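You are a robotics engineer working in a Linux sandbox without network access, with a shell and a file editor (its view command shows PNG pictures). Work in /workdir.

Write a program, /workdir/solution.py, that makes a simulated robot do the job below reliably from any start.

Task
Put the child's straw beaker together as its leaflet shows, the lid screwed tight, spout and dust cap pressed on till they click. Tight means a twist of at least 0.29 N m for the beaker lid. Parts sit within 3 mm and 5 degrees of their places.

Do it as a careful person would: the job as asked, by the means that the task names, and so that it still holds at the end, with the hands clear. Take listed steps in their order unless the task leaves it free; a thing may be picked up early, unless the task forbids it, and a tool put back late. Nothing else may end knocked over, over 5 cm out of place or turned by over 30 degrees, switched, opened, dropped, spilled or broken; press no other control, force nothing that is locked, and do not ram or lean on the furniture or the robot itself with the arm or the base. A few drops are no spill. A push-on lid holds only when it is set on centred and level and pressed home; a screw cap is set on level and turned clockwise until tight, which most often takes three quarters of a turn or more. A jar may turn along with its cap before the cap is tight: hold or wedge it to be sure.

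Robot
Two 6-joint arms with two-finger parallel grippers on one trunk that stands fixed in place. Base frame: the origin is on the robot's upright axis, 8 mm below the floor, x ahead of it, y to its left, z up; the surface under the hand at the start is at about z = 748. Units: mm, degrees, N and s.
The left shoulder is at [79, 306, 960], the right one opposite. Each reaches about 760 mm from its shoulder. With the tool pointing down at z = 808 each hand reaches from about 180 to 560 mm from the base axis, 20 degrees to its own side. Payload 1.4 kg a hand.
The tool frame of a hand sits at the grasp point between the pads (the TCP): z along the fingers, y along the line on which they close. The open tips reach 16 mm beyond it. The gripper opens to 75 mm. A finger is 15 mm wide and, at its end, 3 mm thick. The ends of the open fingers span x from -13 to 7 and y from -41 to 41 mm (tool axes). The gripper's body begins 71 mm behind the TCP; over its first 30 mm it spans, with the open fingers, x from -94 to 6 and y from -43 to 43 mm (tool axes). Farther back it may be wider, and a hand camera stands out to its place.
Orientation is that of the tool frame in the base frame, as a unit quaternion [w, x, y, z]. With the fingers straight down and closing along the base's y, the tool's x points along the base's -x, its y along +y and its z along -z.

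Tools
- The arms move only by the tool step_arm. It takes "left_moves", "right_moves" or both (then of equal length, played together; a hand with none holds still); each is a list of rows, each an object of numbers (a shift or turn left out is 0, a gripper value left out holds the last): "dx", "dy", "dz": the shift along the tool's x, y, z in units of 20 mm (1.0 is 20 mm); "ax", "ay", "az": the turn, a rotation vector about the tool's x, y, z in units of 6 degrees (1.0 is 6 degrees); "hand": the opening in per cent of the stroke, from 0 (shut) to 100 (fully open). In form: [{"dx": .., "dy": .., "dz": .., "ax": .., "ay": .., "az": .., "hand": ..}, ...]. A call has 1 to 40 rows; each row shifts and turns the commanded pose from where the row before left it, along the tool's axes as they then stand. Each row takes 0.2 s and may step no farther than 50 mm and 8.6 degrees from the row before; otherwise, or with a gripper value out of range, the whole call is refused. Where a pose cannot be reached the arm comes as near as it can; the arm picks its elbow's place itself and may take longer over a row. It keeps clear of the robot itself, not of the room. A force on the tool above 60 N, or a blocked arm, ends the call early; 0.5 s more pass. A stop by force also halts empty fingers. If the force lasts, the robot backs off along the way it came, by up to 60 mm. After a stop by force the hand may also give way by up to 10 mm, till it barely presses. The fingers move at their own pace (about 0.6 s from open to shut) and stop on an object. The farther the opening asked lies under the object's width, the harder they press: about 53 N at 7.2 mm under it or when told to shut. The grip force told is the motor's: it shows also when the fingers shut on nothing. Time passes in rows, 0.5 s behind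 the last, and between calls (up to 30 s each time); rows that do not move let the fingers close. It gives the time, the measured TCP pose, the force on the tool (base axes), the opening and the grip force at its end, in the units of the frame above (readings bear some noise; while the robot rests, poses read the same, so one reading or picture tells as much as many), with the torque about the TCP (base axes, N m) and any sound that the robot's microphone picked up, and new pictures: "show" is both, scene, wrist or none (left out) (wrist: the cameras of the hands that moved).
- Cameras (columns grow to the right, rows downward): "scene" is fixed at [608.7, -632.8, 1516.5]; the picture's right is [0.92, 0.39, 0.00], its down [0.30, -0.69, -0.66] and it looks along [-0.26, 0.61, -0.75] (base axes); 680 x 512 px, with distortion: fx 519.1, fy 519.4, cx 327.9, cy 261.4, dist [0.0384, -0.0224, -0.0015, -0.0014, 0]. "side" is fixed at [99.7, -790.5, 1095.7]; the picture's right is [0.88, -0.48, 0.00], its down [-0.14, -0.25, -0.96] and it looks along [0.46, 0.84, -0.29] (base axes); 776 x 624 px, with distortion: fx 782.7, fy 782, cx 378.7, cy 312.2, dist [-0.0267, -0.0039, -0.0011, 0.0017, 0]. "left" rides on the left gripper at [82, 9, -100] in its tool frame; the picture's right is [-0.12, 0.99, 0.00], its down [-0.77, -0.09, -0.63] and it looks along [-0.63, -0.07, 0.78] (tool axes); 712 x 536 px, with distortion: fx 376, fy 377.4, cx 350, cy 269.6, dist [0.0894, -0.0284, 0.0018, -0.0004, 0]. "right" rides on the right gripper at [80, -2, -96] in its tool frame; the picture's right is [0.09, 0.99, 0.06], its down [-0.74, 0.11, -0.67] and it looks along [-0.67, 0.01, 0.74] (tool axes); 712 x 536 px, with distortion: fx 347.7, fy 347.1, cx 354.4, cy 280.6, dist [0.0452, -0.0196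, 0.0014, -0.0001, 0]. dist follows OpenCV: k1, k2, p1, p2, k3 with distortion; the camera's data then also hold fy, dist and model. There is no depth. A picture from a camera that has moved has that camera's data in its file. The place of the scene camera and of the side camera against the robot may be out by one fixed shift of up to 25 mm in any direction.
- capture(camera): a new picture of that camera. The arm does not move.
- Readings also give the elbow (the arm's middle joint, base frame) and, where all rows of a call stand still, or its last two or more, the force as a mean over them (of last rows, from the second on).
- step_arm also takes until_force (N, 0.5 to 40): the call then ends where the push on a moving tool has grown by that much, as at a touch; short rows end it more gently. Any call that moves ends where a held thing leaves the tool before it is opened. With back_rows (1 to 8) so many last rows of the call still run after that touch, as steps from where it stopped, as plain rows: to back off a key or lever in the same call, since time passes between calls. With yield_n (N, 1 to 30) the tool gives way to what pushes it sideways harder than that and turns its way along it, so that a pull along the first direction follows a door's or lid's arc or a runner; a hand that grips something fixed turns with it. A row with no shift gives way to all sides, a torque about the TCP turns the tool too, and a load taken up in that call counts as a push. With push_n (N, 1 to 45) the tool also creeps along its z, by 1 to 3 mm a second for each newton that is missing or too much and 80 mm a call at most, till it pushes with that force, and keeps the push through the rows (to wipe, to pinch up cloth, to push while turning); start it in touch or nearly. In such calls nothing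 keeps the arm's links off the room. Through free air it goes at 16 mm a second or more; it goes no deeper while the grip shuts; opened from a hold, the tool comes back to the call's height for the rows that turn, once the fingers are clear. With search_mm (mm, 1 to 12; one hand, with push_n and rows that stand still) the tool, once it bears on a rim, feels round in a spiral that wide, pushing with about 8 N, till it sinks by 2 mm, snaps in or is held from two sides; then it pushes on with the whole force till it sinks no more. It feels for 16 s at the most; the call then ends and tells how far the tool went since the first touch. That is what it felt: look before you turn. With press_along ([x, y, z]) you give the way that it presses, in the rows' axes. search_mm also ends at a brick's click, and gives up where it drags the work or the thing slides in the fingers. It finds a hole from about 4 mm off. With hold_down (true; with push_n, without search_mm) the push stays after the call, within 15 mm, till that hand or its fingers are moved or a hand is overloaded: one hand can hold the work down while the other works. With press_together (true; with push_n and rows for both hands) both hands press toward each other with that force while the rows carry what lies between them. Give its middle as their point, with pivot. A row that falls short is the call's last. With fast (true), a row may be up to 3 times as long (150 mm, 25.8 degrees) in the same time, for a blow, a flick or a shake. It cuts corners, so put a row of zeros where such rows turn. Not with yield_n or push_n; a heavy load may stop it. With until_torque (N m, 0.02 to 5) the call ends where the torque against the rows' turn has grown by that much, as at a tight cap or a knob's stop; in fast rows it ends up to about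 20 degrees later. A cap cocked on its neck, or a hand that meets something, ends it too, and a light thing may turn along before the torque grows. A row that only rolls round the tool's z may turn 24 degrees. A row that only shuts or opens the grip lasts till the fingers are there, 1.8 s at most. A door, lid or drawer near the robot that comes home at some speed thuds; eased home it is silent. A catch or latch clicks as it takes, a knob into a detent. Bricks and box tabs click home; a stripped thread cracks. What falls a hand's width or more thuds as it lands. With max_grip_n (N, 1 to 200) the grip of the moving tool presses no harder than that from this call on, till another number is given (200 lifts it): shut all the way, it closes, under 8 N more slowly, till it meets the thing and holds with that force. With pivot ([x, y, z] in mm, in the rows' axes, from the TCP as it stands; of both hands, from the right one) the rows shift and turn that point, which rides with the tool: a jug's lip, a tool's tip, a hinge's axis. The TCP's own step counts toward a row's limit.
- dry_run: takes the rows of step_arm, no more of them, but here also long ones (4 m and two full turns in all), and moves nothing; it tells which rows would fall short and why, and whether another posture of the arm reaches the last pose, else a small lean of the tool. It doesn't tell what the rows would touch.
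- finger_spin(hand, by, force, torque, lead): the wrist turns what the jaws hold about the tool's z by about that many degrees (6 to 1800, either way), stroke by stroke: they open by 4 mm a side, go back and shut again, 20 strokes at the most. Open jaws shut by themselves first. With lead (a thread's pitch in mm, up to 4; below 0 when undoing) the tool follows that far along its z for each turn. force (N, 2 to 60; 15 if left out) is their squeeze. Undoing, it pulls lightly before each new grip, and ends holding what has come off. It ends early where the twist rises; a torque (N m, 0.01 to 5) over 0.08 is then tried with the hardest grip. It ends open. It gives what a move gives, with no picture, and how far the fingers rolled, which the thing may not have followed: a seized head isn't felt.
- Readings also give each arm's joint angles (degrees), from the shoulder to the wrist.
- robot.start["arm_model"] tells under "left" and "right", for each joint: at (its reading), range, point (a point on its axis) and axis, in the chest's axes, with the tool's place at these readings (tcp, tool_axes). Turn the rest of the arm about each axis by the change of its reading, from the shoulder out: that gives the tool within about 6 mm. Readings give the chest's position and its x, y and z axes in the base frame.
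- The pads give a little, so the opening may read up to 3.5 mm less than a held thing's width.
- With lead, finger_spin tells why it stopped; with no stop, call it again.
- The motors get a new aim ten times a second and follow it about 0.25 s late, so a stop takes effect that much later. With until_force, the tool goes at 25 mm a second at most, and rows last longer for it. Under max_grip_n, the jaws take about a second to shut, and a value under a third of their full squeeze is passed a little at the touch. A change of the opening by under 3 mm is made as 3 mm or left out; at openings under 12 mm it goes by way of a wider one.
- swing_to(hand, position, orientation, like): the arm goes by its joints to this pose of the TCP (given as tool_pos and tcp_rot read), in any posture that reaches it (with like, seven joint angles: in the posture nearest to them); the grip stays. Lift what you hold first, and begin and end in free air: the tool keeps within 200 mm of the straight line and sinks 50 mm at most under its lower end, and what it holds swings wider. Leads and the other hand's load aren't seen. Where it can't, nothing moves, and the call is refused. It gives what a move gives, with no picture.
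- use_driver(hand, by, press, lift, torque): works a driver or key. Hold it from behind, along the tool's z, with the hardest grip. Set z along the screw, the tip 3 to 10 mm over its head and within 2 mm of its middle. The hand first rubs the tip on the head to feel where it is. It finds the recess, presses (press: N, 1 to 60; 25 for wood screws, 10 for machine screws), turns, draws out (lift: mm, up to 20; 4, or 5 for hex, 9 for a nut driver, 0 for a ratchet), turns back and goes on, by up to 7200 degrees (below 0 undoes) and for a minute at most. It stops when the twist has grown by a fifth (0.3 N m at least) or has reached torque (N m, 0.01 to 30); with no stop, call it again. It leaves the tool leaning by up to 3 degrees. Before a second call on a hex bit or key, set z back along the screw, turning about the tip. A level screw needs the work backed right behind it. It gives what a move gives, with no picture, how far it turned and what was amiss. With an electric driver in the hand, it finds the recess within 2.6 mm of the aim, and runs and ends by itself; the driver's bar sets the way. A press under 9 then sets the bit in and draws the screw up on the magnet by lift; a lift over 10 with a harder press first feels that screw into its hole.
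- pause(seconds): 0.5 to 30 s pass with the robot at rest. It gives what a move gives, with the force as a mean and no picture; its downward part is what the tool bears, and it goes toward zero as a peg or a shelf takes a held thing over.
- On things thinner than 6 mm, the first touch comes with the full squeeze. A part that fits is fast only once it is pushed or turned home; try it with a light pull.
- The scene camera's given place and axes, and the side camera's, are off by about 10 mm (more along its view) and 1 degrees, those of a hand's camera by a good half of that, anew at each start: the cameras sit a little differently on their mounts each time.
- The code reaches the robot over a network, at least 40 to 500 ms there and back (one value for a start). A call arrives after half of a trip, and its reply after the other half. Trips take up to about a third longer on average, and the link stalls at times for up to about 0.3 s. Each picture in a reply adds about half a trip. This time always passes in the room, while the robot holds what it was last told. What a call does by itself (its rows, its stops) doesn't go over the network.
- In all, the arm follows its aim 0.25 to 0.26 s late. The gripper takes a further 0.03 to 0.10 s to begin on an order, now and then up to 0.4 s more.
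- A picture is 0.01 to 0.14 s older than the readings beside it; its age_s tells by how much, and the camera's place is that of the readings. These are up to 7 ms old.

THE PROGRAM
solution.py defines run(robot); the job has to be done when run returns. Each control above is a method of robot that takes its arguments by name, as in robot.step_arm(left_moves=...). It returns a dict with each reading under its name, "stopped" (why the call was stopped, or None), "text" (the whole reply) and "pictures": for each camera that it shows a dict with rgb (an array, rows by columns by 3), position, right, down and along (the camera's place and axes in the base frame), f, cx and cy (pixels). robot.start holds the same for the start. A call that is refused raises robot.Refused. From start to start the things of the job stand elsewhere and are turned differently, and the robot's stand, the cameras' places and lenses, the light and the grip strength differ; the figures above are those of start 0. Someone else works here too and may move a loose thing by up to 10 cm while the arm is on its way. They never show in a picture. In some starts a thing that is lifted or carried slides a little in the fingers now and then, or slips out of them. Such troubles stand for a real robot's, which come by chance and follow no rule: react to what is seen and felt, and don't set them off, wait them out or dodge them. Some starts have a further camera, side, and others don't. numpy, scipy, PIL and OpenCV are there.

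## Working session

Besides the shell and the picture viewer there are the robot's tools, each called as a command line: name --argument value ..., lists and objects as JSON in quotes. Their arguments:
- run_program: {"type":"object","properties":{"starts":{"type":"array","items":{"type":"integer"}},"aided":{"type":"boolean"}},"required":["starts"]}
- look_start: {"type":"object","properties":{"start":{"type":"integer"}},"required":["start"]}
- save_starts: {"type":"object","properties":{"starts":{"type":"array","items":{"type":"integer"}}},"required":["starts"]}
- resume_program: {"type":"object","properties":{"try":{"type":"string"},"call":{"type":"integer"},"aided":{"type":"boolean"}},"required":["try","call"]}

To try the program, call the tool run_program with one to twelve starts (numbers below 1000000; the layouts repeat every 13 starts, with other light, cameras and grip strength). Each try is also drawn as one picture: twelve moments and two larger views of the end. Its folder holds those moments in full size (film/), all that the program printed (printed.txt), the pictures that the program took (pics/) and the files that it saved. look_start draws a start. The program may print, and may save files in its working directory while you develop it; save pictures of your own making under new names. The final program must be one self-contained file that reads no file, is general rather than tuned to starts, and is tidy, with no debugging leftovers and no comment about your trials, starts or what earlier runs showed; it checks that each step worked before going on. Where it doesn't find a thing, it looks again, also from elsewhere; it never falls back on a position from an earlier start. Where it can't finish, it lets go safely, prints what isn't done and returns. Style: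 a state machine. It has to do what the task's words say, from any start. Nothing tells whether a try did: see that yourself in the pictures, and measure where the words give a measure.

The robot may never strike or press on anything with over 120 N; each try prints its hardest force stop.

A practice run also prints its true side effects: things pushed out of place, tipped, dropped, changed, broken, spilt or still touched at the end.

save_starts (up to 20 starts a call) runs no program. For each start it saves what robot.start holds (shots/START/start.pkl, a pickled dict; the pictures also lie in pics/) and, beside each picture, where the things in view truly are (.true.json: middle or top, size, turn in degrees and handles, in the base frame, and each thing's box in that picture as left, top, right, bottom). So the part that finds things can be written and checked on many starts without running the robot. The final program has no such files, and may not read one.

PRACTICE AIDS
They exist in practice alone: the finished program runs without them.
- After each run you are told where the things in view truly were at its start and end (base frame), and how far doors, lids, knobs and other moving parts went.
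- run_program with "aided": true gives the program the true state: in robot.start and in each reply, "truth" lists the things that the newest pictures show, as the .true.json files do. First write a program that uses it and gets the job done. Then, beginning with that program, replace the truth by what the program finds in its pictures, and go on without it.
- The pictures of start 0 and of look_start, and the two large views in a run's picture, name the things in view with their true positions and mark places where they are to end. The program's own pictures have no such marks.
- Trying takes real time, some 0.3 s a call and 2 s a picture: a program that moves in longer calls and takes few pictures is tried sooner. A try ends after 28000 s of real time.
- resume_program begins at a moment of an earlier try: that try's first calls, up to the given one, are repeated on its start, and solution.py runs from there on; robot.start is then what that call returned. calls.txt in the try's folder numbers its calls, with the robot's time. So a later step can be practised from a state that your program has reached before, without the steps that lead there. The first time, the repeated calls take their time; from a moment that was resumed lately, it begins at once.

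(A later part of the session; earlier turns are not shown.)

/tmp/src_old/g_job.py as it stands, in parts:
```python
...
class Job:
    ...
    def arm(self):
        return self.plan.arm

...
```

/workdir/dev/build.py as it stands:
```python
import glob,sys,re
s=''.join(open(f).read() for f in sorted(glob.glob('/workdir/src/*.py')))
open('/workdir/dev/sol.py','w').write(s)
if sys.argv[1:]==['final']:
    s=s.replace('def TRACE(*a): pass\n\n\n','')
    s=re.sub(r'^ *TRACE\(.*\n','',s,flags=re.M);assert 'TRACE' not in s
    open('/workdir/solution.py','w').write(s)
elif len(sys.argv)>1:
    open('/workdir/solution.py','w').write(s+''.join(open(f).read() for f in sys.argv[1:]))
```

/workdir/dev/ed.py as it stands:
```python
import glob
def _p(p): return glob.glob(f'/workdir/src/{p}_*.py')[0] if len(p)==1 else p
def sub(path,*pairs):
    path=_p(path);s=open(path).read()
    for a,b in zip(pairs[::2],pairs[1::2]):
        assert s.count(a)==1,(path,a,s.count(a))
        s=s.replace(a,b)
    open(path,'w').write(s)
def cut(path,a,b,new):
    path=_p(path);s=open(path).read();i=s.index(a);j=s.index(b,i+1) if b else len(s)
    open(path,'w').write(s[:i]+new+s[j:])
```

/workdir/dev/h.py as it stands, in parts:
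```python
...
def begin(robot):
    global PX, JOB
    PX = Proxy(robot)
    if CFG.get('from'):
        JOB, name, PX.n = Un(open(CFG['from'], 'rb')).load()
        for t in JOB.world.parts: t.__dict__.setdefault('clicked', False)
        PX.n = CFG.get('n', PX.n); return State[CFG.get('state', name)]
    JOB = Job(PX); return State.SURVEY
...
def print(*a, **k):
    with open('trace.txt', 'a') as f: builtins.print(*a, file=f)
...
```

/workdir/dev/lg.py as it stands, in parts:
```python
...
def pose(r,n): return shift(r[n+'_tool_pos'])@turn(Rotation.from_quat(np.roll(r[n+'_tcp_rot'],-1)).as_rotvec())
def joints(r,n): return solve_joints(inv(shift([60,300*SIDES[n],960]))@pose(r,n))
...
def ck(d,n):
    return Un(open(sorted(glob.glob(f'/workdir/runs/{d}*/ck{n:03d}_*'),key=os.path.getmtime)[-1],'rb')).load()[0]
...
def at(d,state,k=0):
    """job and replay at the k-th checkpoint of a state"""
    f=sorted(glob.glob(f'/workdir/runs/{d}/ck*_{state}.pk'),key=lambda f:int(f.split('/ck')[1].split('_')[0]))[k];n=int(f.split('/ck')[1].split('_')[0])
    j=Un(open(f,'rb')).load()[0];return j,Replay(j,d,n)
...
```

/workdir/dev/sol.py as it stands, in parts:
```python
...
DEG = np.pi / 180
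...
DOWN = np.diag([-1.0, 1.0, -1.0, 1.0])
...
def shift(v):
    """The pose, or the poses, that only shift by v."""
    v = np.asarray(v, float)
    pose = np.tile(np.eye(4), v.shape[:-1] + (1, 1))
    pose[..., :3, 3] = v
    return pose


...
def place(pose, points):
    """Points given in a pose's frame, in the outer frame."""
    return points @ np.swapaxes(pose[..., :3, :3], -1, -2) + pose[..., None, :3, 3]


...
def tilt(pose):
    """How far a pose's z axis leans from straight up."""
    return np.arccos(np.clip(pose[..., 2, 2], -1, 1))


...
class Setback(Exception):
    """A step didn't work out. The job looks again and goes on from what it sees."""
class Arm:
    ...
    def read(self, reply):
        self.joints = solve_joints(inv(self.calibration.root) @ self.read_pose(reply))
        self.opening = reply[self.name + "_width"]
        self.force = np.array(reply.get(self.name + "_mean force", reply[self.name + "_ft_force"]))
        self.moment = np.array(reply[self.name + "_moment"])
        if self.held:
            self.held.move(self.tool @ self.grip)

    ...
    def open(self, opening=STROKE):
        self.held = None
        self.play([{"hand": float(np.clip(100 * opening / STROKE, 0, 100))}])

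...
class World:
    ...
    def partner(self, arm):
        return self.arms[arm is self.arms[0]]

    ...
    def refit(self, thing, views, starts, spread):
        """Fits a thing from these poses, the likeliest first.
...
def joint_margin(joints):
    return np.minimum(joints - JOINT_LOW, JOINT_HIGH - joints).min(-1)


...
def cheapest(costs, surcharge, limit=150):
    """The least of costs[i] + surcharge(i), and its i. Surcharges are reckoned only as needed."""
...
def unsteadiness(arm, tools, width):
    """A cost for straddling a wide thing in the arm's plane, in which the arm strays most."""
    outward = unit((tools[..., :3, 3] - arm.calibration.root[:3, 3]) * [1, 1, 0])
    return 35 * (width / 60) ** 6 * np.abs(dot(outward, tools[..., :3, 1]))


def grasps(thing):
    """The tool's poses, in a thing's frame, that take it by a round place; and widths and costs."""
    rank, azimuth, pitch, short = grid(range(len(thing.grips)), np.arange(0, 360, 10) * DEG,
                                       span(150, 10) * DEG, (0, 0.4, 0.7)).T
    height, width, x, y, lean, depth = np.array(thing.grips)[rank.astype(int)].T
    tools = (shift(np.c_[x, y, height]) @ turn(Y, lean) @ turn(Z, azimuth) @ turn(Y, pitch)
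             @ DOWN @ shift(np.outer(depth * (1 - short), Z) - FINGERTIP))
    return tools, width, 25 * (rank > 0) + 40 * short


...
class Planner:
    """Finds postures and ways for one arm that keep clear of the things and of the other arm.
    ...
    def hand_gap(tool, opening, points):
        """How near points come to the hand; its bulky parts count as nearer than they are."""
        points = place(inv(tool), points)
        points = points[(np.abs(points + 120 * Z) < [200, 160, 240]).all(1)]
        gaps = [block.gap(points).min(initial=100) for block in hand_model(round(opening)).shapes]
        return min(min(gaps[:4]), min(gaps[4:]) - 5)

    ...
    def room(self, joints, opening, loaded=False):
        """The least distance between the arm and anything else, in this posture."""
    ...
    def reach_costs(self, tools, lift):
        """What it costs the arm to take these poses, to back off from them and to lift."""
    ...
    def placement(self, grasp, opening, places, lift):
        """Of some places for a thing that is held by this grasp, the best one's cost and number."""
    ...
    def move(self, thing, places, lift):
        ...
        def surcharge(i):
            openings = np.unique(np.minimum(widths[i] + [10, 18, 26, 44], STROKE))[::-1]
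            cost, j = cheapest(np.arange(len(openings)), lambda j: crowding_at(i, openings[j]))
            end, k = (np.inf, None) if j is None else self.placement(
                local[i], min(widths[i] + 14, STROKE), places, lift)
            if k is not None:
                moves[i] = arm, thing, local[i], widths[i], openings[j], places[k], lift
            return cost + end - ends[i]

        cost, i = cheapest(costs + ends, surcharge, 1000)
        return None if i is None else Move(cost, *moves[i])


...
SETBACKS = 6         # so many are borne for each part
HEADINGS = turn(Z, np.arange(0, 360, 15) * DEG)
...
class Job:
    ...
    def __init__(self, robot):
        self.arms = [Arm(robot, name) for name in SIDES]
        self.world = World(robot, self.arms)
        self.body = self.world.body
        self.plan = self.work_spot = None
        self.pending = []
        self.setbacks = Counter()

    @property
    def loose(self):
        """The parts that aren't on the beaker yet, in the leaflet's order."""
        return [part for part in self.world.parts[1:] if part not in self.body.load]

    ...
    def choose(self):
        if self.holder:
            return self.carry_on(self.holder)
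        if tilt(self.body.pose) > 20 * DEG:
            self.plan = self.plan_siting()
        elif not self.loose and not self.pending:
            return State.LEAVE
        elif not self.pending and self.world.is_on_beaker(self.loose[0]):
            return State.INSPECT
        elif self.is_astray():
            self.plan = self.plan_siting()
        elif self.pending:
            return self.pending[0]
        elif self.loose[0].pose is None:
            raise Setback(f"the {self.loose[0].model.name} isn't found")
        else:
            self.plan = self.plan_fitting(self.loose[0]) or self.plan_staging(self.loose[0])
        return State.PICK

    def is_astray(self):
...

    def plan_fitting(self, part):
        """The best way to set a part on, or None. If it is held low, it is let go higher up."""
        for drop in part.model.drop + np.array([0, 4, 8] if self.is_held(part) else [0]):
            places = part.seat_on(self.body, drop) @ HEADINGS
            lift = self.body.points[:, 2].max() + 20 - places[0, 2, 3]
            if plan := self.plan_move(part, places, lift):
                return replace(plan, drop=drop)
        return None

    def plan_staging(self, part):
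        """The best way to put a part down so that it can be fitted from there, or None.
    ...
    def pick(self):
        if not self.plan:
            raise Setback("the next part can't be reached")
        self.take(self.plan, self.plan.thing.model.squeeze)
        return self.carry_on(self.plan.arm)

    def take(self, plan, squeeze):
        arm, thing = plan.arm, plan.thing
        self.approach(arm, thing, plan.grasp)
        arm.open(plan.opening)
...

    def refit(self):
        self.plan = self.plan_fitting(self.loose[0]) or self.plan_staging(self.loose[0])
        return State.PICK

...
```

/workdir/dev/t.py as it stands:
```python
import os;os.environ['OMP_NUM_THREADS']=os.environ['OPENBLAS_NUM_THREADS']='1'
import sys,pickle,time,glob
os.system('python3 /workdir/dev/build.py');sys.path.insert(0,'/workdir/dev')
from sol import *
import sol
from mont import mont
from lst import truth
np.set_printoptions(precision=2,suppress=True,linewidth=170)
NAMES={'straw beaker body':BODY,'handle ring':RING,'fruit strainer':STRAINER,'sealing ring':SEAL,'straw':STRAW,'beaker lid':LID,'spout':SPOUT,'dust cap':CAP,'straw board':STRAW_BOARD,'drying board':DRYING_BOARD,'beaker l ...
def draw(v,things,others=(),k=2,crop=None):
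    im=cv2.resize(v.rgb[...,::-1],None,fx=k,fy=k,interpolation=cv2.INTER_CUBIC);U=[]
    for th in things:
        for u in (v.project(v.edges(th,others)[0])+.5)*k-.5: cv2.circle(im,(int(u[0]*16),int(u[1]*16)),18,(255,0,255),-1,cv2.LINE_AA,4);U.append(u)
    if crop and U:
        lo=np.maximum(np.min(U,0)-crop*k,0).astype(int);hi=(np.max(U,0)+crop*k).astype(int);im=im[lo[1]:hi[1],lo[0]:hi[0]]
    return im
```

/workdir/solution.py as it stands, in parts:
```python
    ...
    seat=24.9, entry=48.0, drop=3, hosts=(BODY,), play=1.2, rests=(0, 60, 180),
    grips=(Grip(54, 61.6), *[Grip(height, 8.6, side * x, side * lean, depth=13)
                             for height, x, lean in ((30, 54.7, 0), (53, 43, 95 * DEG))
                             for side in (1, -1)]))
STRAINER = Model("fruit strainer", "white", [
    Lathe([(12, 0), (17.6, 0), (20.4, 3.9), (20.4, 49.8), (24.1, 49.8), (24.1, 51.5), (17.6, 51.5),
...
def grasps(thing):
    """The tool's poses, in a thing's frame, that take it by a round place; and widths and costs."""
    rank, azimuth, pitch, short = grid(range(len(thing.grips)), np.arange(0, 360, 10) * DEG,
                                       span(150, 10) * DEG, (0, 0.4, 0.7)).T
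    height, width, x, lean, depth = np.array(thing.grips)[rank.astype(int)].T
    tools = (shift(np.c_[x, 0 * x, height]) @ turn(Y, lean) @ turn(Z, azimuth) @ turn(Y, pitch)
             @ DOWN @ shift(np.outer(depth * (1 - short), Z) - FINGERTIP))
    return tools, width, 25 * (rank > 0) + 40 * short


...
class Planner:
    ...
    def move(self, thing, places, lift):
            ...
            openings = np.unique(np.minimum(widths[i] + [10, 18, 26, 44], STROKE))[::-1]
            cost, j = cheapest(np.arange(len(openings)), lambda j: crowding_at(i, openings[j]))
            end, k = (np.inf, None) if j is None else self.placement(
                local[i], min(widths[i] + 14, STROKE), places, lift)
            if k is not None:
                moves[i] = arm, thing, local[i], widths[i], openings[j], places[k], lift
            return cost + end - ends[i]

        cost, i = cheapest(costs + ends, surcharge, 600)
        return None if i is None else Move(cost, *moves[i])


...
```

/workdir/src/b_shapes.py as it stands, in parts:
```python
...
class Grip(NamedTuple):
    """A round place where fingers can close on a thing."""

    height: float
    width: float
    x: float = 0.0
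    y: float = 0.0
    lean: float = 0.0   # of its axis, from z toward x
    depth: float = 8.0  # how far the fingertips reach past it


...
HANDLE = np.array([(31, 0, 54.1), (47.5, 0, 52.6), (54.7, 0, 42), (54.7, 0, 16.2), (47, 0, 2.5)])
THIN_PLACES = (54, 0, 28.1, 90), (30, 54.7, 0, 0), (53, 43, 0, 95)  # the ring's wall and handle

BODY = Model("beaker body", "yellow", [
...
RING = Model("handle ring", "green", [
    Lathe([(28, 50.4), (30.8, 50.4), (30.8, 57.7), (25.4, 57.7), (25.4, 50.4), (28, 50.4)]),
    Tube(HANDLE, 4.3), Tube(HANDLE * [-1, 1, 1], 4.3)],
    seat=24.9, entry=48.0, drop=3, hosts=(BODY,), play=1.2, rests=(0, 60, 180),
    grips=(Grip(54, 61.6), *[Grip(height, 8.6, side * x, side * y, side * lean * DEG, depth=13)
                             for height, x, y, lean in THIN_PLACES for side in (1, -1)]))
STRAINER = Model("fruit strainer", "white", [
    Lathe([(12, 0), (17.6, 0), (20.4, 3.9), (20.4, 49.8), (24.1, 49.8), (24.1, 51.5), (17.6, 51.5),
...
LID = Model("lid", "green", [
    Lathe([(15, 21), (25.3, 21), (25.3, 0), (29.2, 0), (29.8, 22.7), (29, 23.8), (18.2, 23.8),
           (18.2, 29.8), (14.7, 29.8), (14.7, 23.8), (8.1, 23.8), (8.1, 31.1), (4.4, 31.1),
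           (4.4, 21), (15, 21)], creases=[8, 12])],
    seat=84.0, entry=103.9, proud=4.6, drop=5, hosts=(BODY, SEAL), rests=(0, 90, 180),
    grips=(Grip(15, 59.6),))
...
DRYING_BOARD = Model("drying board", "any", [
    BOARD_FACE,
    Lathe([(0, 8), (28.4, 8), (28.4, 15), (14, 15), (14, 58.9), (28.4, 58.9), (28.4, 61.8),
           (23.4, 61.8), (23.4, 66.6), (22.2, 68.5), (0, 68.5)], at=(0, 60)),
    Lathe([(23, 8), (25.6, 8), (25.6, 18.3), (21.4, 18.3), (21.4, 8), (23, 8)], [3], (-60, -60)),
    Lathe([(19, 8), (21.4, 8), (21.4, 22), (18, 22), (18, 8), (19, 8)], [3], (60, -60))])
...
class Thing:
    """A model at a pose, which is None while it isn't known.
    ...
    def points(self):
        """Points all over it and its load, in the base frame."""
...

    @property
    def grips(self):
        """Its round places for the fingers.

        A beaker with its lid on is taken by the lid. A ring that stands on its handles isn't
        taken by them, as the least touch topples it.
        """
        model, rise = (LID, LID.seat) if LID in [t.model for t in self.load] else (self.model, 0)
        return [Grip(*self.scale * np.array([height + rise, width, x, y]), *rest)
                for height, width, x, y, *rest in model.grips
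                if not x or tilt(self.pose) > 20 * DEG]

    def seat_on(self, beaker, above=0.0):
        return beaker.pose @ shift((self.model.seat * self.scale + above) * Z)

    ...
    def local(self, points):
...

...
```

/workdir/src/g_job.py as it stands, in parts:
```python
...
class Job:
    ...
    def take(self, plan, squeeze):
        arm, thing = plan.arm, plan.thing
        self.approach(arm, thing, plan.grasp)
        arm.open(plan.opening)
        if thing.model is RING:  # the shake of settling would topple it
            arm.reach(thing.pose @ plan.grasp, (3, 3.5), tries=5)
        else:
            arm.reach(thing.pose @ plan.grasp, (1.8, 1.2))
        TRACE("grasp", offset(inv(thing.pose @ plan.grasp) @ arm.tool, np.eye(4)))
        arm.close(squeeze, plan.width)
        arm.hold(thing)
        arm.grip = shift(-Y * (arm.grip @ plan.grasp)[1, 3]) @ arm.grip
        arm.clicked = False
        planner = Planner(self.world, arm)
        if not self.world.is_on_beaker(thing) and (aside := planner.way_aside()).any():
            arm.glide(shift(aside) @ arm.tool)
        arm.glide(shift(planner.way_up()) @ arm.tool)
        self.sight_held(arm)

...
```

```bash
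cd /workdir/dev && cat > /tmp/e1.py <<'E'
import sys; sys.path.insert(0,'/workdir/dev')
from ed import *
sub('g','''        else:
            self.plan = self.plan_fitting(self.loose[0]) or self.plan_staging(self.loose[0])
''','''        else:
            self.plan = self.plan_picking(self.loose[0])
''','''    def refit(self):
        self.plan = self.plan_fitting(self.loose[0]) or self.plan_staging(self.loose[0])
''','''    def refit(self):
        self.plan = self.plan_picking(self.loose[0])
''','''    def plan_fitting(self, part):
''','''    def plan_picking(self, part):
        """How to take a part: to fit it at once or, if that is awkward, to put it down better."""
        direct = self.plan_fitting(part)
        if direct and direct.cost < 95:
            return direct
        staged = self.plan_staging(part)
        return staged if not direct or (staged and staged.cost + 30 < direct.cost) else direct

    def plan_fitting(self, part):
''','''        self.setbacks = Counter()
''','''        self.setbacks, self.picks = Counter(), Counter()
''','''            raise Setback("the next part can't be reached")
        self.take(self.plan, self.plan.thing.model.squeeze)
''','''            raise Setback("the next part can't be reached")
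        model = self.plan.thing.model
        self.picks[model] += 1
        if self.picks[model] > 2 * SETBACKS:
            raise Setback(f"taking the {model.name} again leads nowhere")
        self.take(self.plan, model.squeeze)
''')
sub('/workdir/dev/h.py',"        for t in JOB.world.parts: t.__dict__.setdefault('clicked', False)\n","        JOB.__dict__.setdefault('picks', Counter())\n")
E
python3 /tmp/e1.py; python3 build.py; cat > y.py <<'E'
from lg import *
import time
for d in ('061_start1057','061_start1070','061_start1044','061_start1031'):
    j,R=at(d,'PICK',1);r=j.world.parts[1];t=time.time()
    p=j.plan_picking(r);k=p.lift
    if p:
        loc,w,c=grasps(r);i=np.argmin(np.abs(loc-p.grasp).sum((1,2)));T=r.pose@p.grasp;P=Planner(j.world,p.arm,[r],j.world.partner(p.arm).home);way=T@shift(np.outer((0,15,40),-Z))
        print(d,k,round(p.cost),'was',round(j.plan.cost),'rank',i//(36*31*3),'short',i%3,'open',round(p.opening),'pitch',round(tilt(T@DOWN)/DEG),'own',round(min(P.hand_gap(t,p.opening,r.points) for t in way),1),'oth',round(min(P.room(q,p.opening) for q in p.arm.calibration.joints(way)),1),p.place[:3,3].round(),round(tilt(p.place)/DEG),round(time.time()-t),T[:3,3].round(),T[:3,2])
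    else: print(d,None,time.time()-t)
E
python3 y.py
```

```text
061_start1057 85.8710853259322 123 was 106 rank 0 short 2 open 68 pitch 50 own 3.4 oth 1.6 [ 425. -115.  769.] 0 42 [706. 148. 810.] [ 0.61 -0.47 -0.64]
061_start1070 85.9503528706025 143 was 105 rank 0 short 2 open 75 pitch 60 own 2.6 oth 1.9 [ 428. -112.  768.] 0 45 [705. 139. 807.] [ 0.8   0.33 -0.5 ]
061_start1044 85.82650302836123 144 was 106 rank 0 short 2 open 75 pitch 60 own 2.6 oth 1.8 [ 429. -114.  768.] 0 41 [704. 141. 807.] [ 0.8   0.33 -0.5 ]
061_start1031 85.73216499110981 145 was 106 rank 0 short 2 open 75 pitch 60 own 2.6 oth 1.7 [ 425. -116.  769.] 0 49 [704. 136. 808.] [ 0.8   0.32 -0.5 ]
```

```bash
cd /workdir/dev && cat > y.py <<'E'
from lg import *
j=ck('061_start1057',74);W=j.world;r=W.parts[1];arm=j.arms[0]
P=Planner(W,arm,[r],j.arms[1].home);loc,w,c=grasps(r);T=r.pose@loc
rc=P.reach_costs(T,25);able=np.isfinite(rc);print(able.sum())
def row(i):
    way=T[i]@shift(np.outer((0,15,40),-Z));Q=arm.calibration.joints(way);b=[]
    for op in np.minimum(w[i]+np.array([10,18,26,44]),75):
        a,o=min(P.room(q,op) for q in Q),min(P.hand_gap(t,op,r.points) for t in way);b.append((min(a,o),a,o,op))
    return (*max(b),i//(36*31*3),i%3,tilt(T[i]@DOWN)/DEG,T[i][2,1],rc[i],joint_margin(Q).min()/DEG)
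print('min others own open rank short pitch yz reach margin');np.set_printoptions(precision=1)
out=np.array(sorted([row(i) for i in np.nonzero(able)[0] if i>=36*31*3])[::-1])
for k in (1,2):
  for s in (0,1): print(out[(out[:,4]==k)&(out[:,5]==s)][:4])
b=[b for b in W.boards if b.model is DRYING_BOARD][0];print(r.pose,b.pose[:3,3]);p=b.points;p=p[p[:,2]>785];print(p.min(0),p.max(0))
E
python3 y.py
```

```text
631
min others own open rank short pitch yz reach margin
[[ 2.3  2.3  3.2 26.   1.   0.  30.  -0.5 12.  13.5]
 [ 2.   2.   3.6 26.   1.   0.  40.  -0.6 15.  19.3]
 [ 0.9  1.9  0.9 18.   1.   0.  31.4 -0.5 20.1 11.4]
 [ 0.8  0.8  3.1 26.   1.   0.  41.  -0.6 15.8 21.7]]
[[ 4.2  4.2  5.1 34.   1.   1.  31.5 -0.5 17.8 11.3]
 [ 3.2  3.2  4.4 26.   1.   1.  41.  -0.6 15.8 21.8]
 [ 2.5  2.5  2.8 18.   1.   1.  48.5  0.5 33.8  9.9]
 [ 2.4  2.8  2.4 18.   1.   1.  40.  -0.6 15.  19.3]]
[[-3.4 -0.4 -3.4 18.   2.   0.  56.2  0.8 28.3 24.9]
 [-3.9 -3.9 -1.1 18.   2.   0.  52.8  0.8 25.  27.5]
 [-4.3 -2.8 -4.3 18.   2.   0.  50.  -0.8 22.5 19.7]
 [-5.6  4.8 -5.6 18.   2.   0.  50.7 -0.8 23.2 21.7]]
[[-1.1 -1.1 -0.1 18.   2.   1.  52.8  0.8 25.  27.4]
 [-2.5  2.7 -2.5 18.   2.   1.  56.2  0.8 28.3 24.7]
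 [-2.6 -1.  -2.6 18.   2.   1.  50.  -0.8 22.5 19.7]
 [-3.9 -3.9 -1.1 18.   2.   1.  50.7  0.8 22.9 29.9]]
[[  0.1  -1.    0.  713.9]
 [  1.    0.1   0.  141.7]
 [ -0.    0.    1.  749.6]
 [  0.    0.    0.    1. ]] [598.2 128.4 743. ]
[626.3  89.2 785.1] [679.4 142.4 807.1]
```

```bash
cd /workdir/dev && cat > y.py <<'E'
from lg import *
j=ck('061_start1057',74);W=j.world;r=W.parts[1];arm=j.arms[0]
RING.grips=(Grip(54,61.6),*[Grip(54,61.6,0,0,s*l*DEG,d) for l,d in ((10,12),(18,15),(26,18)) for s in (1,-1)])
P=Planner(W,arm,[r],j.arms[1].home);loc,w,c=grasps(r);T=r.pose@loc
rc=P.reach_costs(T,25);able=np.isfinite(rc);print(able.sum())
places=r.seat_on(j.body,3)@HEADINGS
def row(i):
    way=T[i]@shift(np.outer((0,15,40),-Z));Q=arm.calibration.joints(way);op=75
    a,o=min(P.room(q,op) for q in Q),min(P.hand_gap(t,op,r.points) for t in way)
    return (min(a,o),a,o,i//(36*31*3),i%3,tilt(T[i]@DOWN)/DEG,np.arcsin(T[i][2,1])/DEG,np.arccos(abs(loc[i][0,1]))/DEG,rc[i],unsteadiness(arm,T[i],w[i]),joint_margin(Q).min()/DEG,P.placement(loc[i],72,places,80)[0] if min(a,o)>4 else 0)
print('min others own rank short pitch skew fromx reach unst margin place');np.set_printoptions(precision=1)
out=np.array(sorted([row(i) for i in np.nonzero(able)[0] if i>=36*31*3 and i%3==0])[::-1])
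for k in range(1,7): print(out[(out[:,3]==k)][:3])
E
python3 y.py
```

```text
274
min others own rank short pitch skew fromx reach unst margin place
[[ 2.5  2.5  5.   1.   0.  55.3 -8.7 31.5 26.6 16.3 22.5  0. ]
 [-0.1  0.6 -0.1  1.   0.  57.  -9.5 22.3 27.9 12.2 35.4  0. ]
 [-2.  -1.  -2.   1.   0.  58.7 -9.9 14.1 29.2  7.7 42.1  0. ]]
[[-1.3 -1.3 -0.5  2.   0.  47.2  9.3 22.3 19.4  6.6 13.5  0. ]
 [-2.2  1.1 -2.2  2.   0.  49.   9.7 14.1 20.2  1.8 18.5  0. ]
 [-2.5  5.7 -2.5  2.   0.  50.7  9.9 10.  21.6  3.  17.9  0. ]]
[[  3.    3.    4.1   3.    0.   52.4 -15.6  34.5  23.9  16.2  23.    0. ]
 [ -0.3   3.   -0.3   3.    0.   55.4 -17.   26.7  26.4  12.1  35.4   0. ]
 [ -1.5   6.6  -1.5   3.    0.   46.1 -17.   26.7  32.4  12.    8.6   0. ]]
[[-2.7 -0.1 -2.7  4.   0.  49.2 17.6 20.5 24.9  1.9 11.4  0. ]
 [-2.8  1.2 -2.8  4.   0.  52.2 17.9 18.  27.7  2.9 10.8  0. ]
 [-8.3 -8.3 -2.6  4.   0.  61.5 17.9 18.  32.   2.9 38.7  0. ]]
[[  1.3   1.3   3.6   5.    0.   50.2 -22.4  38.9  22.   16.   23.3   0. ]
 [ -1.2  -1.1  -1.2   5.    0.   54.5 -24.4  32.4  25.6  11.9  35.3   0. ]
 [ -2.    1.2  -2.    5.    0.   46.1 -24.4  32.4  28.6  11.9   9.3   0. ]]
[[ -8.   -8.    8.9   6.    0.   51.5  16.3  54.7  41.1  19.2   6.6   0. ]
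 [-11.  -11.   -2.2   6.    0.   58.9  25.5  27.7  29.5   2.1  35.7   0. ]
 [-11.2 -11.2  -3.5   6.    0.   63.2  25.9  26.   34.    2.7  35.3   0. ]]
```

```bash
cd /workdir/dev && cat > y.py <<'E'
from lg import *
j=ck('061_start1057',74);W=j.world;r=W.parts[1];arm=j.arms[0]
RING.grips=tuple(Grip(53,8.6,x,0,95*DEG,13) for x in (40,41.5,43))
Thing.grips=property(lambda s:[Grip(*s.scale*np.array([h,w,x,y]),*rest) for h,w,x,y,*rest in s.model.grips])
P=Planner(W,arm,[r],j.arms[1].home);loc,w,c=grasps(r);T=r.pose@loc
rc=P.reach_costs(T,25);able=np.isfinite(rc);print(able.sum())
def rows(i):
    way=T[i]@shift(np.outer((0,7,15,40),-Z));Q=arm.calibration.joints(way)
    shut=P.hand_gap(T[i],12,r.points[np.abs(r.local(r.points)[:,0])<30])
    for op in (34,40,46,52):
        o=min(P.hand_gap(t,op,r.points) for t in way)
        if o>3: yield (o,min(P.room(q,op) for q in Q),op,i//(36*31*3),i%3,tilt(T[i]@DOWN)/DEG,*loc[i][0,:3],rc[i],joint_margin(Q).min()/DEG,shut)
print('own others open rank short pitch [ring x in tool] reach margin shut');np.set_printoptions(precision=1)
out=np.array(sorted([x for i in np.nonzero(able)[0] if i%3==0 for x in rows(i)])[::-1])
print(out[out[:,1]>1][:22])
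E
python3 y.py
```

```text
762
own others open rank short pitch [ring x in tool] reach margin shut
[[ 9.2  1.3 52.   0.   0.  40.2 -1.  -0.1 -0.1 15.2 20.1  4.7]
 [ 8.6  2.1 52.   0.   0.  39.9 -1.  -0.1  0.1 15.  17.4  3.8]
 [ 8.2  1.4 52.   1.   0.  40.2 -1.  -0.1 -0.1 15.2 20.2  6.1]
 [ 7.7  3.  52.   0.   0.  41.6 -1.  -0.1  0.3 16.5 13.9  2.2]
 [ 7.7  2.1 52.   1.   0.  39.9 -1.  -0.1  0.1 15.  17.5  5.2]
 [ 7.7  1.5 52.   2.   0.  40.2 -1.  -0.1 -0.1 15.2 20.3  7.5]
 [ 7.6  2.9 52.   1.   0.  41.6 -1.  -0.1  0.3 16.4 14.   3.2]
 [ 7.6  2.1 52.   2.   0.  39.9 -1.  -0.1  0.1 15.  17.6  6.6]
 [ 7.6  2.9 52.   2.   0.  41.6 -1.  -0.1  0.3 16.4 14.1  4.6]
 [ 7.6  4.1 46.   0.   0.  40.2 -1.  -0.1 -0.1 15.2 20.1  4.7]
 [ 7.5  3.9 52.   2.   0.  45.1 -0.9 -0.1  0.4 19.4  9.9  2.3]
 [ 7.3  4.  52.   1.   0.  45.1 -0.9 -0.1  0.4 19.7  9.8  1.1]
 [ 7.3  2.1 46.   0.   0.  42.6 -1.  -0.1 -0.2 17.  16.8  3.2]
 [ 7.2  4.9 46.   0.   0.  39.9 -1.  -0.1  0.1 15.  17.4  3.8]
 [ 6.6  4.2 46.   1.   0.  40.2 -1.  -0.1 -0.1 15.2 20.2  6.1]
 [ 6.6  2.1 46.   1.   0.  42.6 -1.  -0.1 -0.2 17.  16.6  4.6]
 [ 6.5  2.2 46.   2.   0.  42.6 -1.  -0.1 -0.2 17.  16.4  5.9]
 [ 6.5  5.  46.   0.   0.  41.6 -1.  -0.1  0.3 16.5 13.9  2.2]
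 [ 6.5  4.9 46.   1.   0.  39.9 -1.  -0.1  0.1 15.  17.5  5.2]
 [ 6.5  4.3 46.   2.   0.  40.2 -1.  -0.1 -0.1 15.2 20.3  7.5]
 [ 6.4  5.  46.   1.   0.  41.6 -1.  -0.1  0.3 16.4 14.   3.2]
 [ 6.4  4.9 46.   2.   0.  39.9 -1.  -0.1  0.1 15.  17.6  6.6]]
```

```bash
cd /workdir/dev && cat > /tmp/e1.py <<'E'
import sys; sys.path.insert(0,'/workdir/dev')
from ed import *
sub('b','''    y: float = 0.0
    lean:''','''    lean:''',
'''    grips=(Grip(54, 61.6), *[Grip(height, 8.6, side * x, side * y, side * lean * DEG, depth=13)
                             for height, x, y, lean in THIN_PLACES for side in (1, -1)]))
''','''    grips=(Grip(54, 61.6), *[Grip(height, 8.6, side * x, side * lean, depth=13)
                             for height, x, lean in ((30, 54.7, 0), (53, 40.5, 95 * DEG))
                             for side in (1, -1)]))
''','''THIN_PLACES = (54, 0, 28.1, 90), (30, 54.7, 0, 0), (53, 43, 0, 95)  # the ring's wall and handle
''','')
cut('b','    def grips(self)','    def seat_on','''    def grips(self):
        """Its round places for the fingers. A beaker with its lid on is taken by the lid."""
        model, rise = (LID, LID.seat) if LID in [t.model for t in self.load] else (self.model, 0)
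        return [Grip(*self.scale * np.array([height + rise, width, x]), *rest)
                for height, width, x, *rest in model.grips]

''')
sub('f','height, width, x, y, lean, depth = np','height, width, x, lean, depth = np','np.c_[x, y, height]','np.c_[x, 0 * x, height]','cheapest(costs + ends, surcharge, 1000)','cheapest(costs + ends, surcharge, 600)','[10, 18, 26, 44]','[10, 18, 26, 36, 44]')
cut('g','    def plan_picking','    def plan_fitting','')
s=open('/workdir/src/g_job.py').read().replace('self.plan_picking(self.loose[0])','self.plan_fitting(self.loose[0]) or self.plan_staging(self.loose[0])').replace('(3, 3.5), tries=5','(3, 2.5), tries=5');open('/workdir/src/g_job.py','w').write(s)
E
python3 /tmp/e1.py; python3 build.py; cat > y.py <<'E'
from lg import *
import time
for d in ('061_start1057','061_start1070','061_start1044','061_start1031'):
    j,R=at(d,'PICK',1);r=j.world.parts[1];t=time.time()
    p=j.plan_fitting(r)
    loc,w,c=grasps(r);i=np.argmin(np.abs(loc-p.grasp).sum((1,2)));T=r.pose@p.grasp;P=Planner(j.world,p.arm,[r],j.world.partner(p.arm).home);way=T@shift(np.outer((0,15,40),-Z))
    print(d,round(p.cost),'was',round(j.plan.cost),'rank',i//(36*31*3),'short',i%3,'open',round(p.opening),'pitch',round(tilt(T@DOWN)/DEG),'own',round(min(P.hand_gap(t,p.opening,r.points) for t in way),1),'oth',round(min(P.room(q,p.opening) for q in p.arm.calibration.joints(way)),1))
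E
python3 y.py
```

```text
061_start1057 102 was 106 rank 3 short 0 open 44 pitch 40 own 6.8 oth 5.6
061_start1070 101 was 105 rank 3 short 0 open 44 pitch 40 own 6.9 oth 5.7
061_start1044 101 was 106 rank 3 short 0 open 44 pitch 40 own 6.8 oth 5.7
061_start1031 102 was 106 rank 3 short 0 open 44 pitch 40 own 6.8 oth 5.6
```

```bash
cd /workdir; echo '{"setbacks":0,"load":1}' > dev/cfg.json; python3 dev/build.py dev/h.py
```

```text
(no output)
```

run_program --starts '[1070,1057,1044,1031,1018,1005]'

```text
start 1070: the program ran to its end; ended at 343 s after 158 calls; force stops 0; side effects: none; picture: runs/063_start1070/film.png
truly, at the start (base frame, mm): straw beaker body middle [520.0, -122.0, 787.0], turned 117.0 degrees; handle ring middle [718.0, 142.0, 775.0], turned -97.0 degrees; fruit strainer middle [644.0, 196.0, 773.0], turned 91.0 degrees; sealing ring middle [535.0, 86.0, 761.0], turned 52.0 degrees; straw middle [476.0, -437.0, 802.0], turned 78.0 degrees; beaker lid middle [561.0, -372.0, 764.0], turned 90.0 degrees; spout middle [485.0, -360.0, 760.0], turned -161.0 degrees; dust cap middle [358.0, -314.0, 772.0], turned -15.0 degrees; straw board middle [460.0, -371.0, 764.0], turned -114.0 degrees
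truly, at the end (base frame, mm): straw beaker body middle [432.0, -112.0, 787.0], turned 118.0 degrees; handle ring middle [432.0, -113.0, 793.0], turned -171.0 degrees; fruit strainer middle [642.0, 197.0, 773.0], turned 91.0 degrees; sealing ring middle [534.0, 87.0, 761.0], turned 52.0 degrees; straw middle [476.0, -437.0, 802.0], turned 78.0 degrees; beaker lid middle [561.0, -372.0, 764.0], turned 90.0 degrees; spout middle [485.0, -360.0, 760.0], turned -161.0 degrees; dust cap middle [358.0, -314.0, 772.0], turned -15.0 degrees; straw board middle [460.0, -371.0, 764.0], turned -114.0 degrees; drying board middle [601.0, 129.0, 773.0], turned -103.0 degrees; beaker leaflet middle [824.0, -163.0, 874.0], turned -114.0 degrees
END 158 cpu=84 ["the fruit strainer isn't fitted"]

start 1057: the program ran to its end; ended at 261 s after 133 calls; force stops 0; side effects: none; picture: runs/063_start1057/film.png
truly, at the start (base frame, mm): straw beaker body middle [520.0, -122.0, 787.0], turned 117.0 degrees; handle ring middle [718.0, 142.0, 775.0], turned -97.0 degrees; fruit strainer middle [644.0, 196.0, 773.0], turned 91.0 degrees; sealing ring middle [535.0, 86.0, 761.0], turned 52.0 degrees; straw middle [476.0, -437.0, 802.0], turned 78.0 degrees; beaker lid middle [561.0, -372.0, 764.0], turned 90.0 degrees; spout middle [487.0, -355.0, 759.0], turned 130.0 degrees; dust cap middle [358.0, -314.0, 772.0], turned -15.0 degrees; straw board middle [460.0, -371.0, 764.0], turned -114.0 degrees
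truly, at the end (base frame, mm): straw beaker body middle [430.0, -114.0, 787.0], turned 117.0 degrees; handle ring middle [430.0, -114.0, 793.0], turned -142.0 degrees; fruit strainer middle [643.0, 196.0, 773.0], turned 91.0 degrees; sealing ring middle [535.0, 86.0, 761.0], turned 52.0 degrees; straw middle [476.0, -437.0, 802.0], turned 78.0 degrees; beaker lid middle [561.0, -372.0, 764.0], turned 90.0 degrees; spout middle [487.0, -355.0, 759.0], turned 130.0 degrees; dust cap middle [358.0, -314.0, 772.0], turned -15.0 degrees; straw board middle [460.0, -371.0, 764.0], turned -114.0 degrees; drying board middle [602.0, 128.0, 773.0], turned -103.0 degrees; beaker leaflet middle [824.0, -163.0, 874.0], turned -114.0 degrees
END 133 cpu=80 ["the fruit strainer isn't fitted"]

start 1044: the program ran to its end; ended at 126 s after 61 calls; force stops 0; side effects: none; picture: runs/063_start1044/film.png
truly, at the start (base frame, mm): straw beaker body middle [520.0, -122.0, 787.0], turned 117.0 degrees; handle ring middle [718.0, 142.0, 775.0], turned -97.0 degrees; fruit strainer middle [644.0, 196.0, 773.0], turned 91.0 degrees; sealing ring middle [535.0, 86.0, 761.0], turned 52.0 degrees; straw middle [476.0, -437.0, 802.0], turned 78.0 degrees; beaker lid middle [561.0, -372.0, 764.0], turned 90.0 degrees; spout middle [483.0, -360.0, 760.0], turned -167.0 degrees; dust cap middle [358.0, -314.0, 772.0], turned -15.0 degrees; straw board middle [460.0, -371.0, 764.0], turned -114.0 degrees
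truly, at the end (base frame, mm): straw beaker body middle [501.0, -37.0, 787.0], turned 117.0 degrees; handle ring middle [718.0, 142.0, 775.0], turned -97.0 degrees; fruit strainer middle [644.0, 196.0, 773.0], turned 91.0 degrees; sealing ring middle [535.0, 86.0, 761.0], turned 52.0 degrees; straw middle [476.0, -437.0, 802.0], turned 78.0 degrees; beaker lid middle [561.0, -372.0, 764.0], turned 90.0 degrees; spout middle [483.0, -360.0, 760.0], turned -167.0 degrees; dust cap middle [358.0, -314.0, 772.0], turned -15.0 degrees; straw board middle [460.0, -371.0, 764.0], turned -114.0 degrees; drying board middle [602.0, 128.0, 773.0], turned -103.0 degrees; beaker leaflet middle [824.0, -163.0, 874.0], turned -114.0 degrees
SETBACK 61 PICK (0): the beaker body isn't seen where it should be
END 61 cpu=54 ["the handle ring isn't fitted"]

start 1031: the program ran to its end; ended at 256 s after 119 calls; force stops 0; side effects: none; picture: runs/063_start1031/film.png
truly, at the start (base frame, mm): straw beaker body middle [520.0, -122.0, 787.0], turned 117.0 degrees; handle ring middle [718.0, 142.0, 775.0], turned -97.0 degrees; fruit strainer middle [644.0, 196.0, 773.0], turned 91.0 degrees; sealing ring middle [535.0, 86.0, 761.0], turned 52.0 degrees; straw middle [476.0, -437.0, 802.0], turned 78.0 degrees; beaker lid middle [561.0, -372.0, 764.0], turned 90.0 degrees; spout middle [483.0, -360.0, 760.0], turned -167.0 degrees; dust cap middle [358.0, -314.0, 772.0], turned -15.0 degrees; straw board middle [460.0, -371.0, 764.0], turned -114.0 degrees
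truly, at the end (base frame, mm): straw beaker body middle [429.0, -114.0, 787.0], turned 117.0 degrees; handle ring middle [429.0, -115.0, 793.0], turned -168.0 degrees; fruit strainer middle [644.0, 196.0, 773.0], turned 91.0 degrees; sealing ring middle [535.0, 86.0, 761.0], turned 52.0 degrees; straw middle [476.0, -437.0, 802.0], turned 78.0 degrees; beaker lid middle [561.0, -372.0, 764.0], turned 90.0 degrees; spout middle [483.0, -360.0, 760.0], turned -167.0 degrees; dust cap middle [358.0, -314.0, 772.0], turned -15.0 degrees; straw board middle [460.0, -371.0, 764.0], turned -114.0 degrees; drying board middle [602.0, 128.0, 773.0], turned -103.0 degrees; beaker leaflet middle [824.0, -163.0, 874.0], turned -114.0 degrees
END 119 cpu=79 ["the fruit strainer isn't fitted"]

start 1018: the program ran to its end; ended at 292 s after 121 calls; force stops 0; side effects: none; picture: runs/063_start1018/film.png
truly, at the start (base frame, mm): straw beaker body middle [520.0, -122.0, 787.0], turned 117.0 degrees; handle ring middle [718.0, 142.0, 775.0], turned -97.0 degrees; fruit strainer middle [644.0, 196.0, 773.0], turned 91.0 degrees; sealing ring middle [535.0, 86.0, 761.0], turned 52.0 degrees; straw middle [476.0, -437.0, 802.0], turned 78.0 degrees; beaker lid middle [561.0, -372.0, 764.0], turned 90.0 degrees; spout middle [487.0, -359.0, 760.0], turned -168.0 degrees; dust cap middle [358.0, -314.0, 772.0], turned -15.0 degrees; straw board middle [460.0, -371.0, 764.0], turned -114.0 degrees
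truly, at the end (base frame, mm): straw beaker body middle [433.0, -113.0, 787.0], turned 118.0 degrees; handle ring middle [433.0, -114.0, 793.0], turned -144.0 degrees; fruit strainer middle [644.0, 196.0, 773.0], turned 91.0 degrees; sealing ring middle [535.0, 86.0, 761.0], turned 52.0 degrees; straw middle [476.0, -437.0, 802.0], turned 78.0 degrees; beaker lid middle [561.0, -372.0, 764.0], turned 90.0 degrees; spout middle [487.0, -359.0, 760.0], turned -168.0 degrees; dust cap middle [358.0, -314.0, 772.0], turned -15.0 degrees; straw board middle [460.0, -371.0, 764.0], turned -114.0 degrees; drying board middle [602.0, 128.0, 773.0], turned -103.0 degrees; beaker leaflet middle [824.0, -163.0, 874.0], turned -114.0 degrees
END 121 cpu=72 ["the fruit strainer isn't fitted"]

start 1005: the program ran to its end; ended at 243 s after 109 calls; force stops 0; side effects: none; picture: runs/063_start1005/film.png
truly, at the start (base frame, mm): straw beaker body middle [520.0, -122.0, 787.0], turned 117.0 degrees; handle ring middle [718.0, 142.0, 775.0], turned -97.0 degrees; fruit strainer middle [644.0, 196.0, 773.0], turned 91.0 degrees; sealing ring middle [535.0, 86.0, 761.0], turned 52.0 degrees; straw middle [476.0, -437.0, 802.0], turned 78.0 degrees; beaker lid middle [561.0, -372.0, 764.0], turned 90.0 degrees; spout middle [487.0, -355.0, 759.0], turned 130.0 degrees; dust cap middle [358.0, -314.0, 772.0], turned -15.0 degrees; straw board middle [460.0, -371.0, 764.0], turned -114.0 degrees
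truly, at the end (base frame, mm): straw beaker body middle [427.0, -112.0, 787.0], turned 118.0 degrees; handle ring middle [426.0, -112.0, 793.0], turned 142.0 degrees; fruit strainer middle [644.0, 196.0, 773.0], turned 91.0 degrees; sealing ring middle [535.0, 86.0, 761.0], turned 52.0 degrees; straw middle [476.0, -437.0, 802.0], turned 78.0 degrees; beaker lid middle [561.0, -372.0, 764.0], turned 90.0 degrees; spout middle [487.0, -355.0, 759.0], turned 130.0 degrees; dust cap middle [358.0, -314.0, 772.0], turned -15.0 degrees; straw board middle [460.0, -371.0, 764.0], turned -114.0 degrees; drying board middle [602.0, 128.0, 773.0], turned -103.0 degrees; beaker leaflet middle [824.0, -163.0, 874.0], turned -114.0 degrees
END 109 cpu=67 ["the fruit strainer isn't fitted"]
```

```bash
cd /workdir && cp dev/final_049.py solution.py; for d in runs/063_*; do grep -A10 -m1 "PICK handle" $d/trace.txt | grep "reach\|width\|track h" | tr -s ' \n' ' ' | cut -c1-330; echo; done; python3 dev/st.py 063 | cut -c1-250
```

```text
 84 track handle ring 0.62 [ 0.8 4. -2.1 0.2 -0.6 0.1] 86 reach [ 2.3 -1. 5.5] 87 reach [ 0.2 -1. 1.8] 88 width 9.0 8.06 90 track handle ring 0.21 [0. 0. 0. 0. 0. 0.] 90 track handle ring 0.66 [ -3.8 -15.5 10. -20.2 -7.6 -18.7] 

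 84 track handle ring 0.68 [-1. 1.4 -2.8 0. 0.1 0.1] 86 reach [ 1. -2.5 5. ] 87 reach [-0.3 -1.2 0.6] 88 width 8.1 8.05 90 track handle ring 0.61 [ 3.5 -0.5 -1.5 -2.3 -7.2 1.9] 95 track handle ring 0.42 [-0.2 -0.3 0.4 -0.4 -0. -0.2] 

 82 track handle ring 0.67 [-0.8 2.5 -1.9 0.2 0. 0.6] 84 reach [ 0.2 -0.8 1.8] 85 width 8.8 8.04 87 track handle ring 0.27 [ 1.7 1.3 1.1 2.6 -1.7 0.3] 87 track handle ring 0.73 [ 6.3 -2.7 0. -5.4 -12.3 -8. ] 92 track handle ring 0.47 [-3.1 -0. 2.1 -0.8 1.7 -0.8] 


 80 track handle ring 0.66 [ 0.4 2. -2.2 0.5 -0.6 0.4] 82 reach [ 0.5 -1.1 2.6] 83 reach [ 0.1 -0.4 2.4] 84 width 7.0 8.05 86 track handle ring 0.60 [ 3. 0.9 -1.7 -2.4 -4. -1.5] 91 track handle ring 0.49 [-1.4 -1. 1.4 -1.4 0.4 -4.8] 

 86 track handle ring 0.65 [ 0.6 2.3 -2.2 0.3 -0.4 0.6] 88 reach [-0.1 -0.6 3.9] 89 reach [ 1.3 -0.9 1.3] 90 width 8.7 8.05 92 track handle ring 0.20 [0. 0. 0. 0. 0. 0.] 92 track handle ring 0.32 [-16.7 7.9 -6. 5.2 16.1 1.3] 92 track handle ring 0.58 [-7.1 -3.9 5.9 -3.3 1.2 -5.3] 

063_start1005 | 58 body r c2 p10 put | 78 ring l c101 p40 h d0.6,-2 s1.3,1.4 LOW 90than0.21 

063_start1018 | 58 body r c2 p10 put | 78 ring l c102 p40 h h d1.4,-5 s0.6,1.9 LOW 95than0.39 

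063_start1031 | 58 body r c2 p10 put | 76 ring l c101 p40 h h d1.2,-0! d1.9,-4 BIND4 s0.7,1.8 LOW 87than0.27 

063_start1044 | 58 body r c2 p10 <<61 PICK (0): the beaker body isn't seen where it should be>> LOW 61tbea0.00 

063_start1057 | 58 body r c2 p10 put | 74 ring l c102 p40 h h d0.9,-0! d0.7,-0! h h h d1.5,-3 s0.3,1.0 LOW  

063_start1070 | 58 body r c2 p10 put | 80 ring l c101 p40 h h h h h d0.9,0! d0.9,0! h h h h d1.2,-3 s0.7,0.7 LOW 92than0.32 97chan0.42 
```

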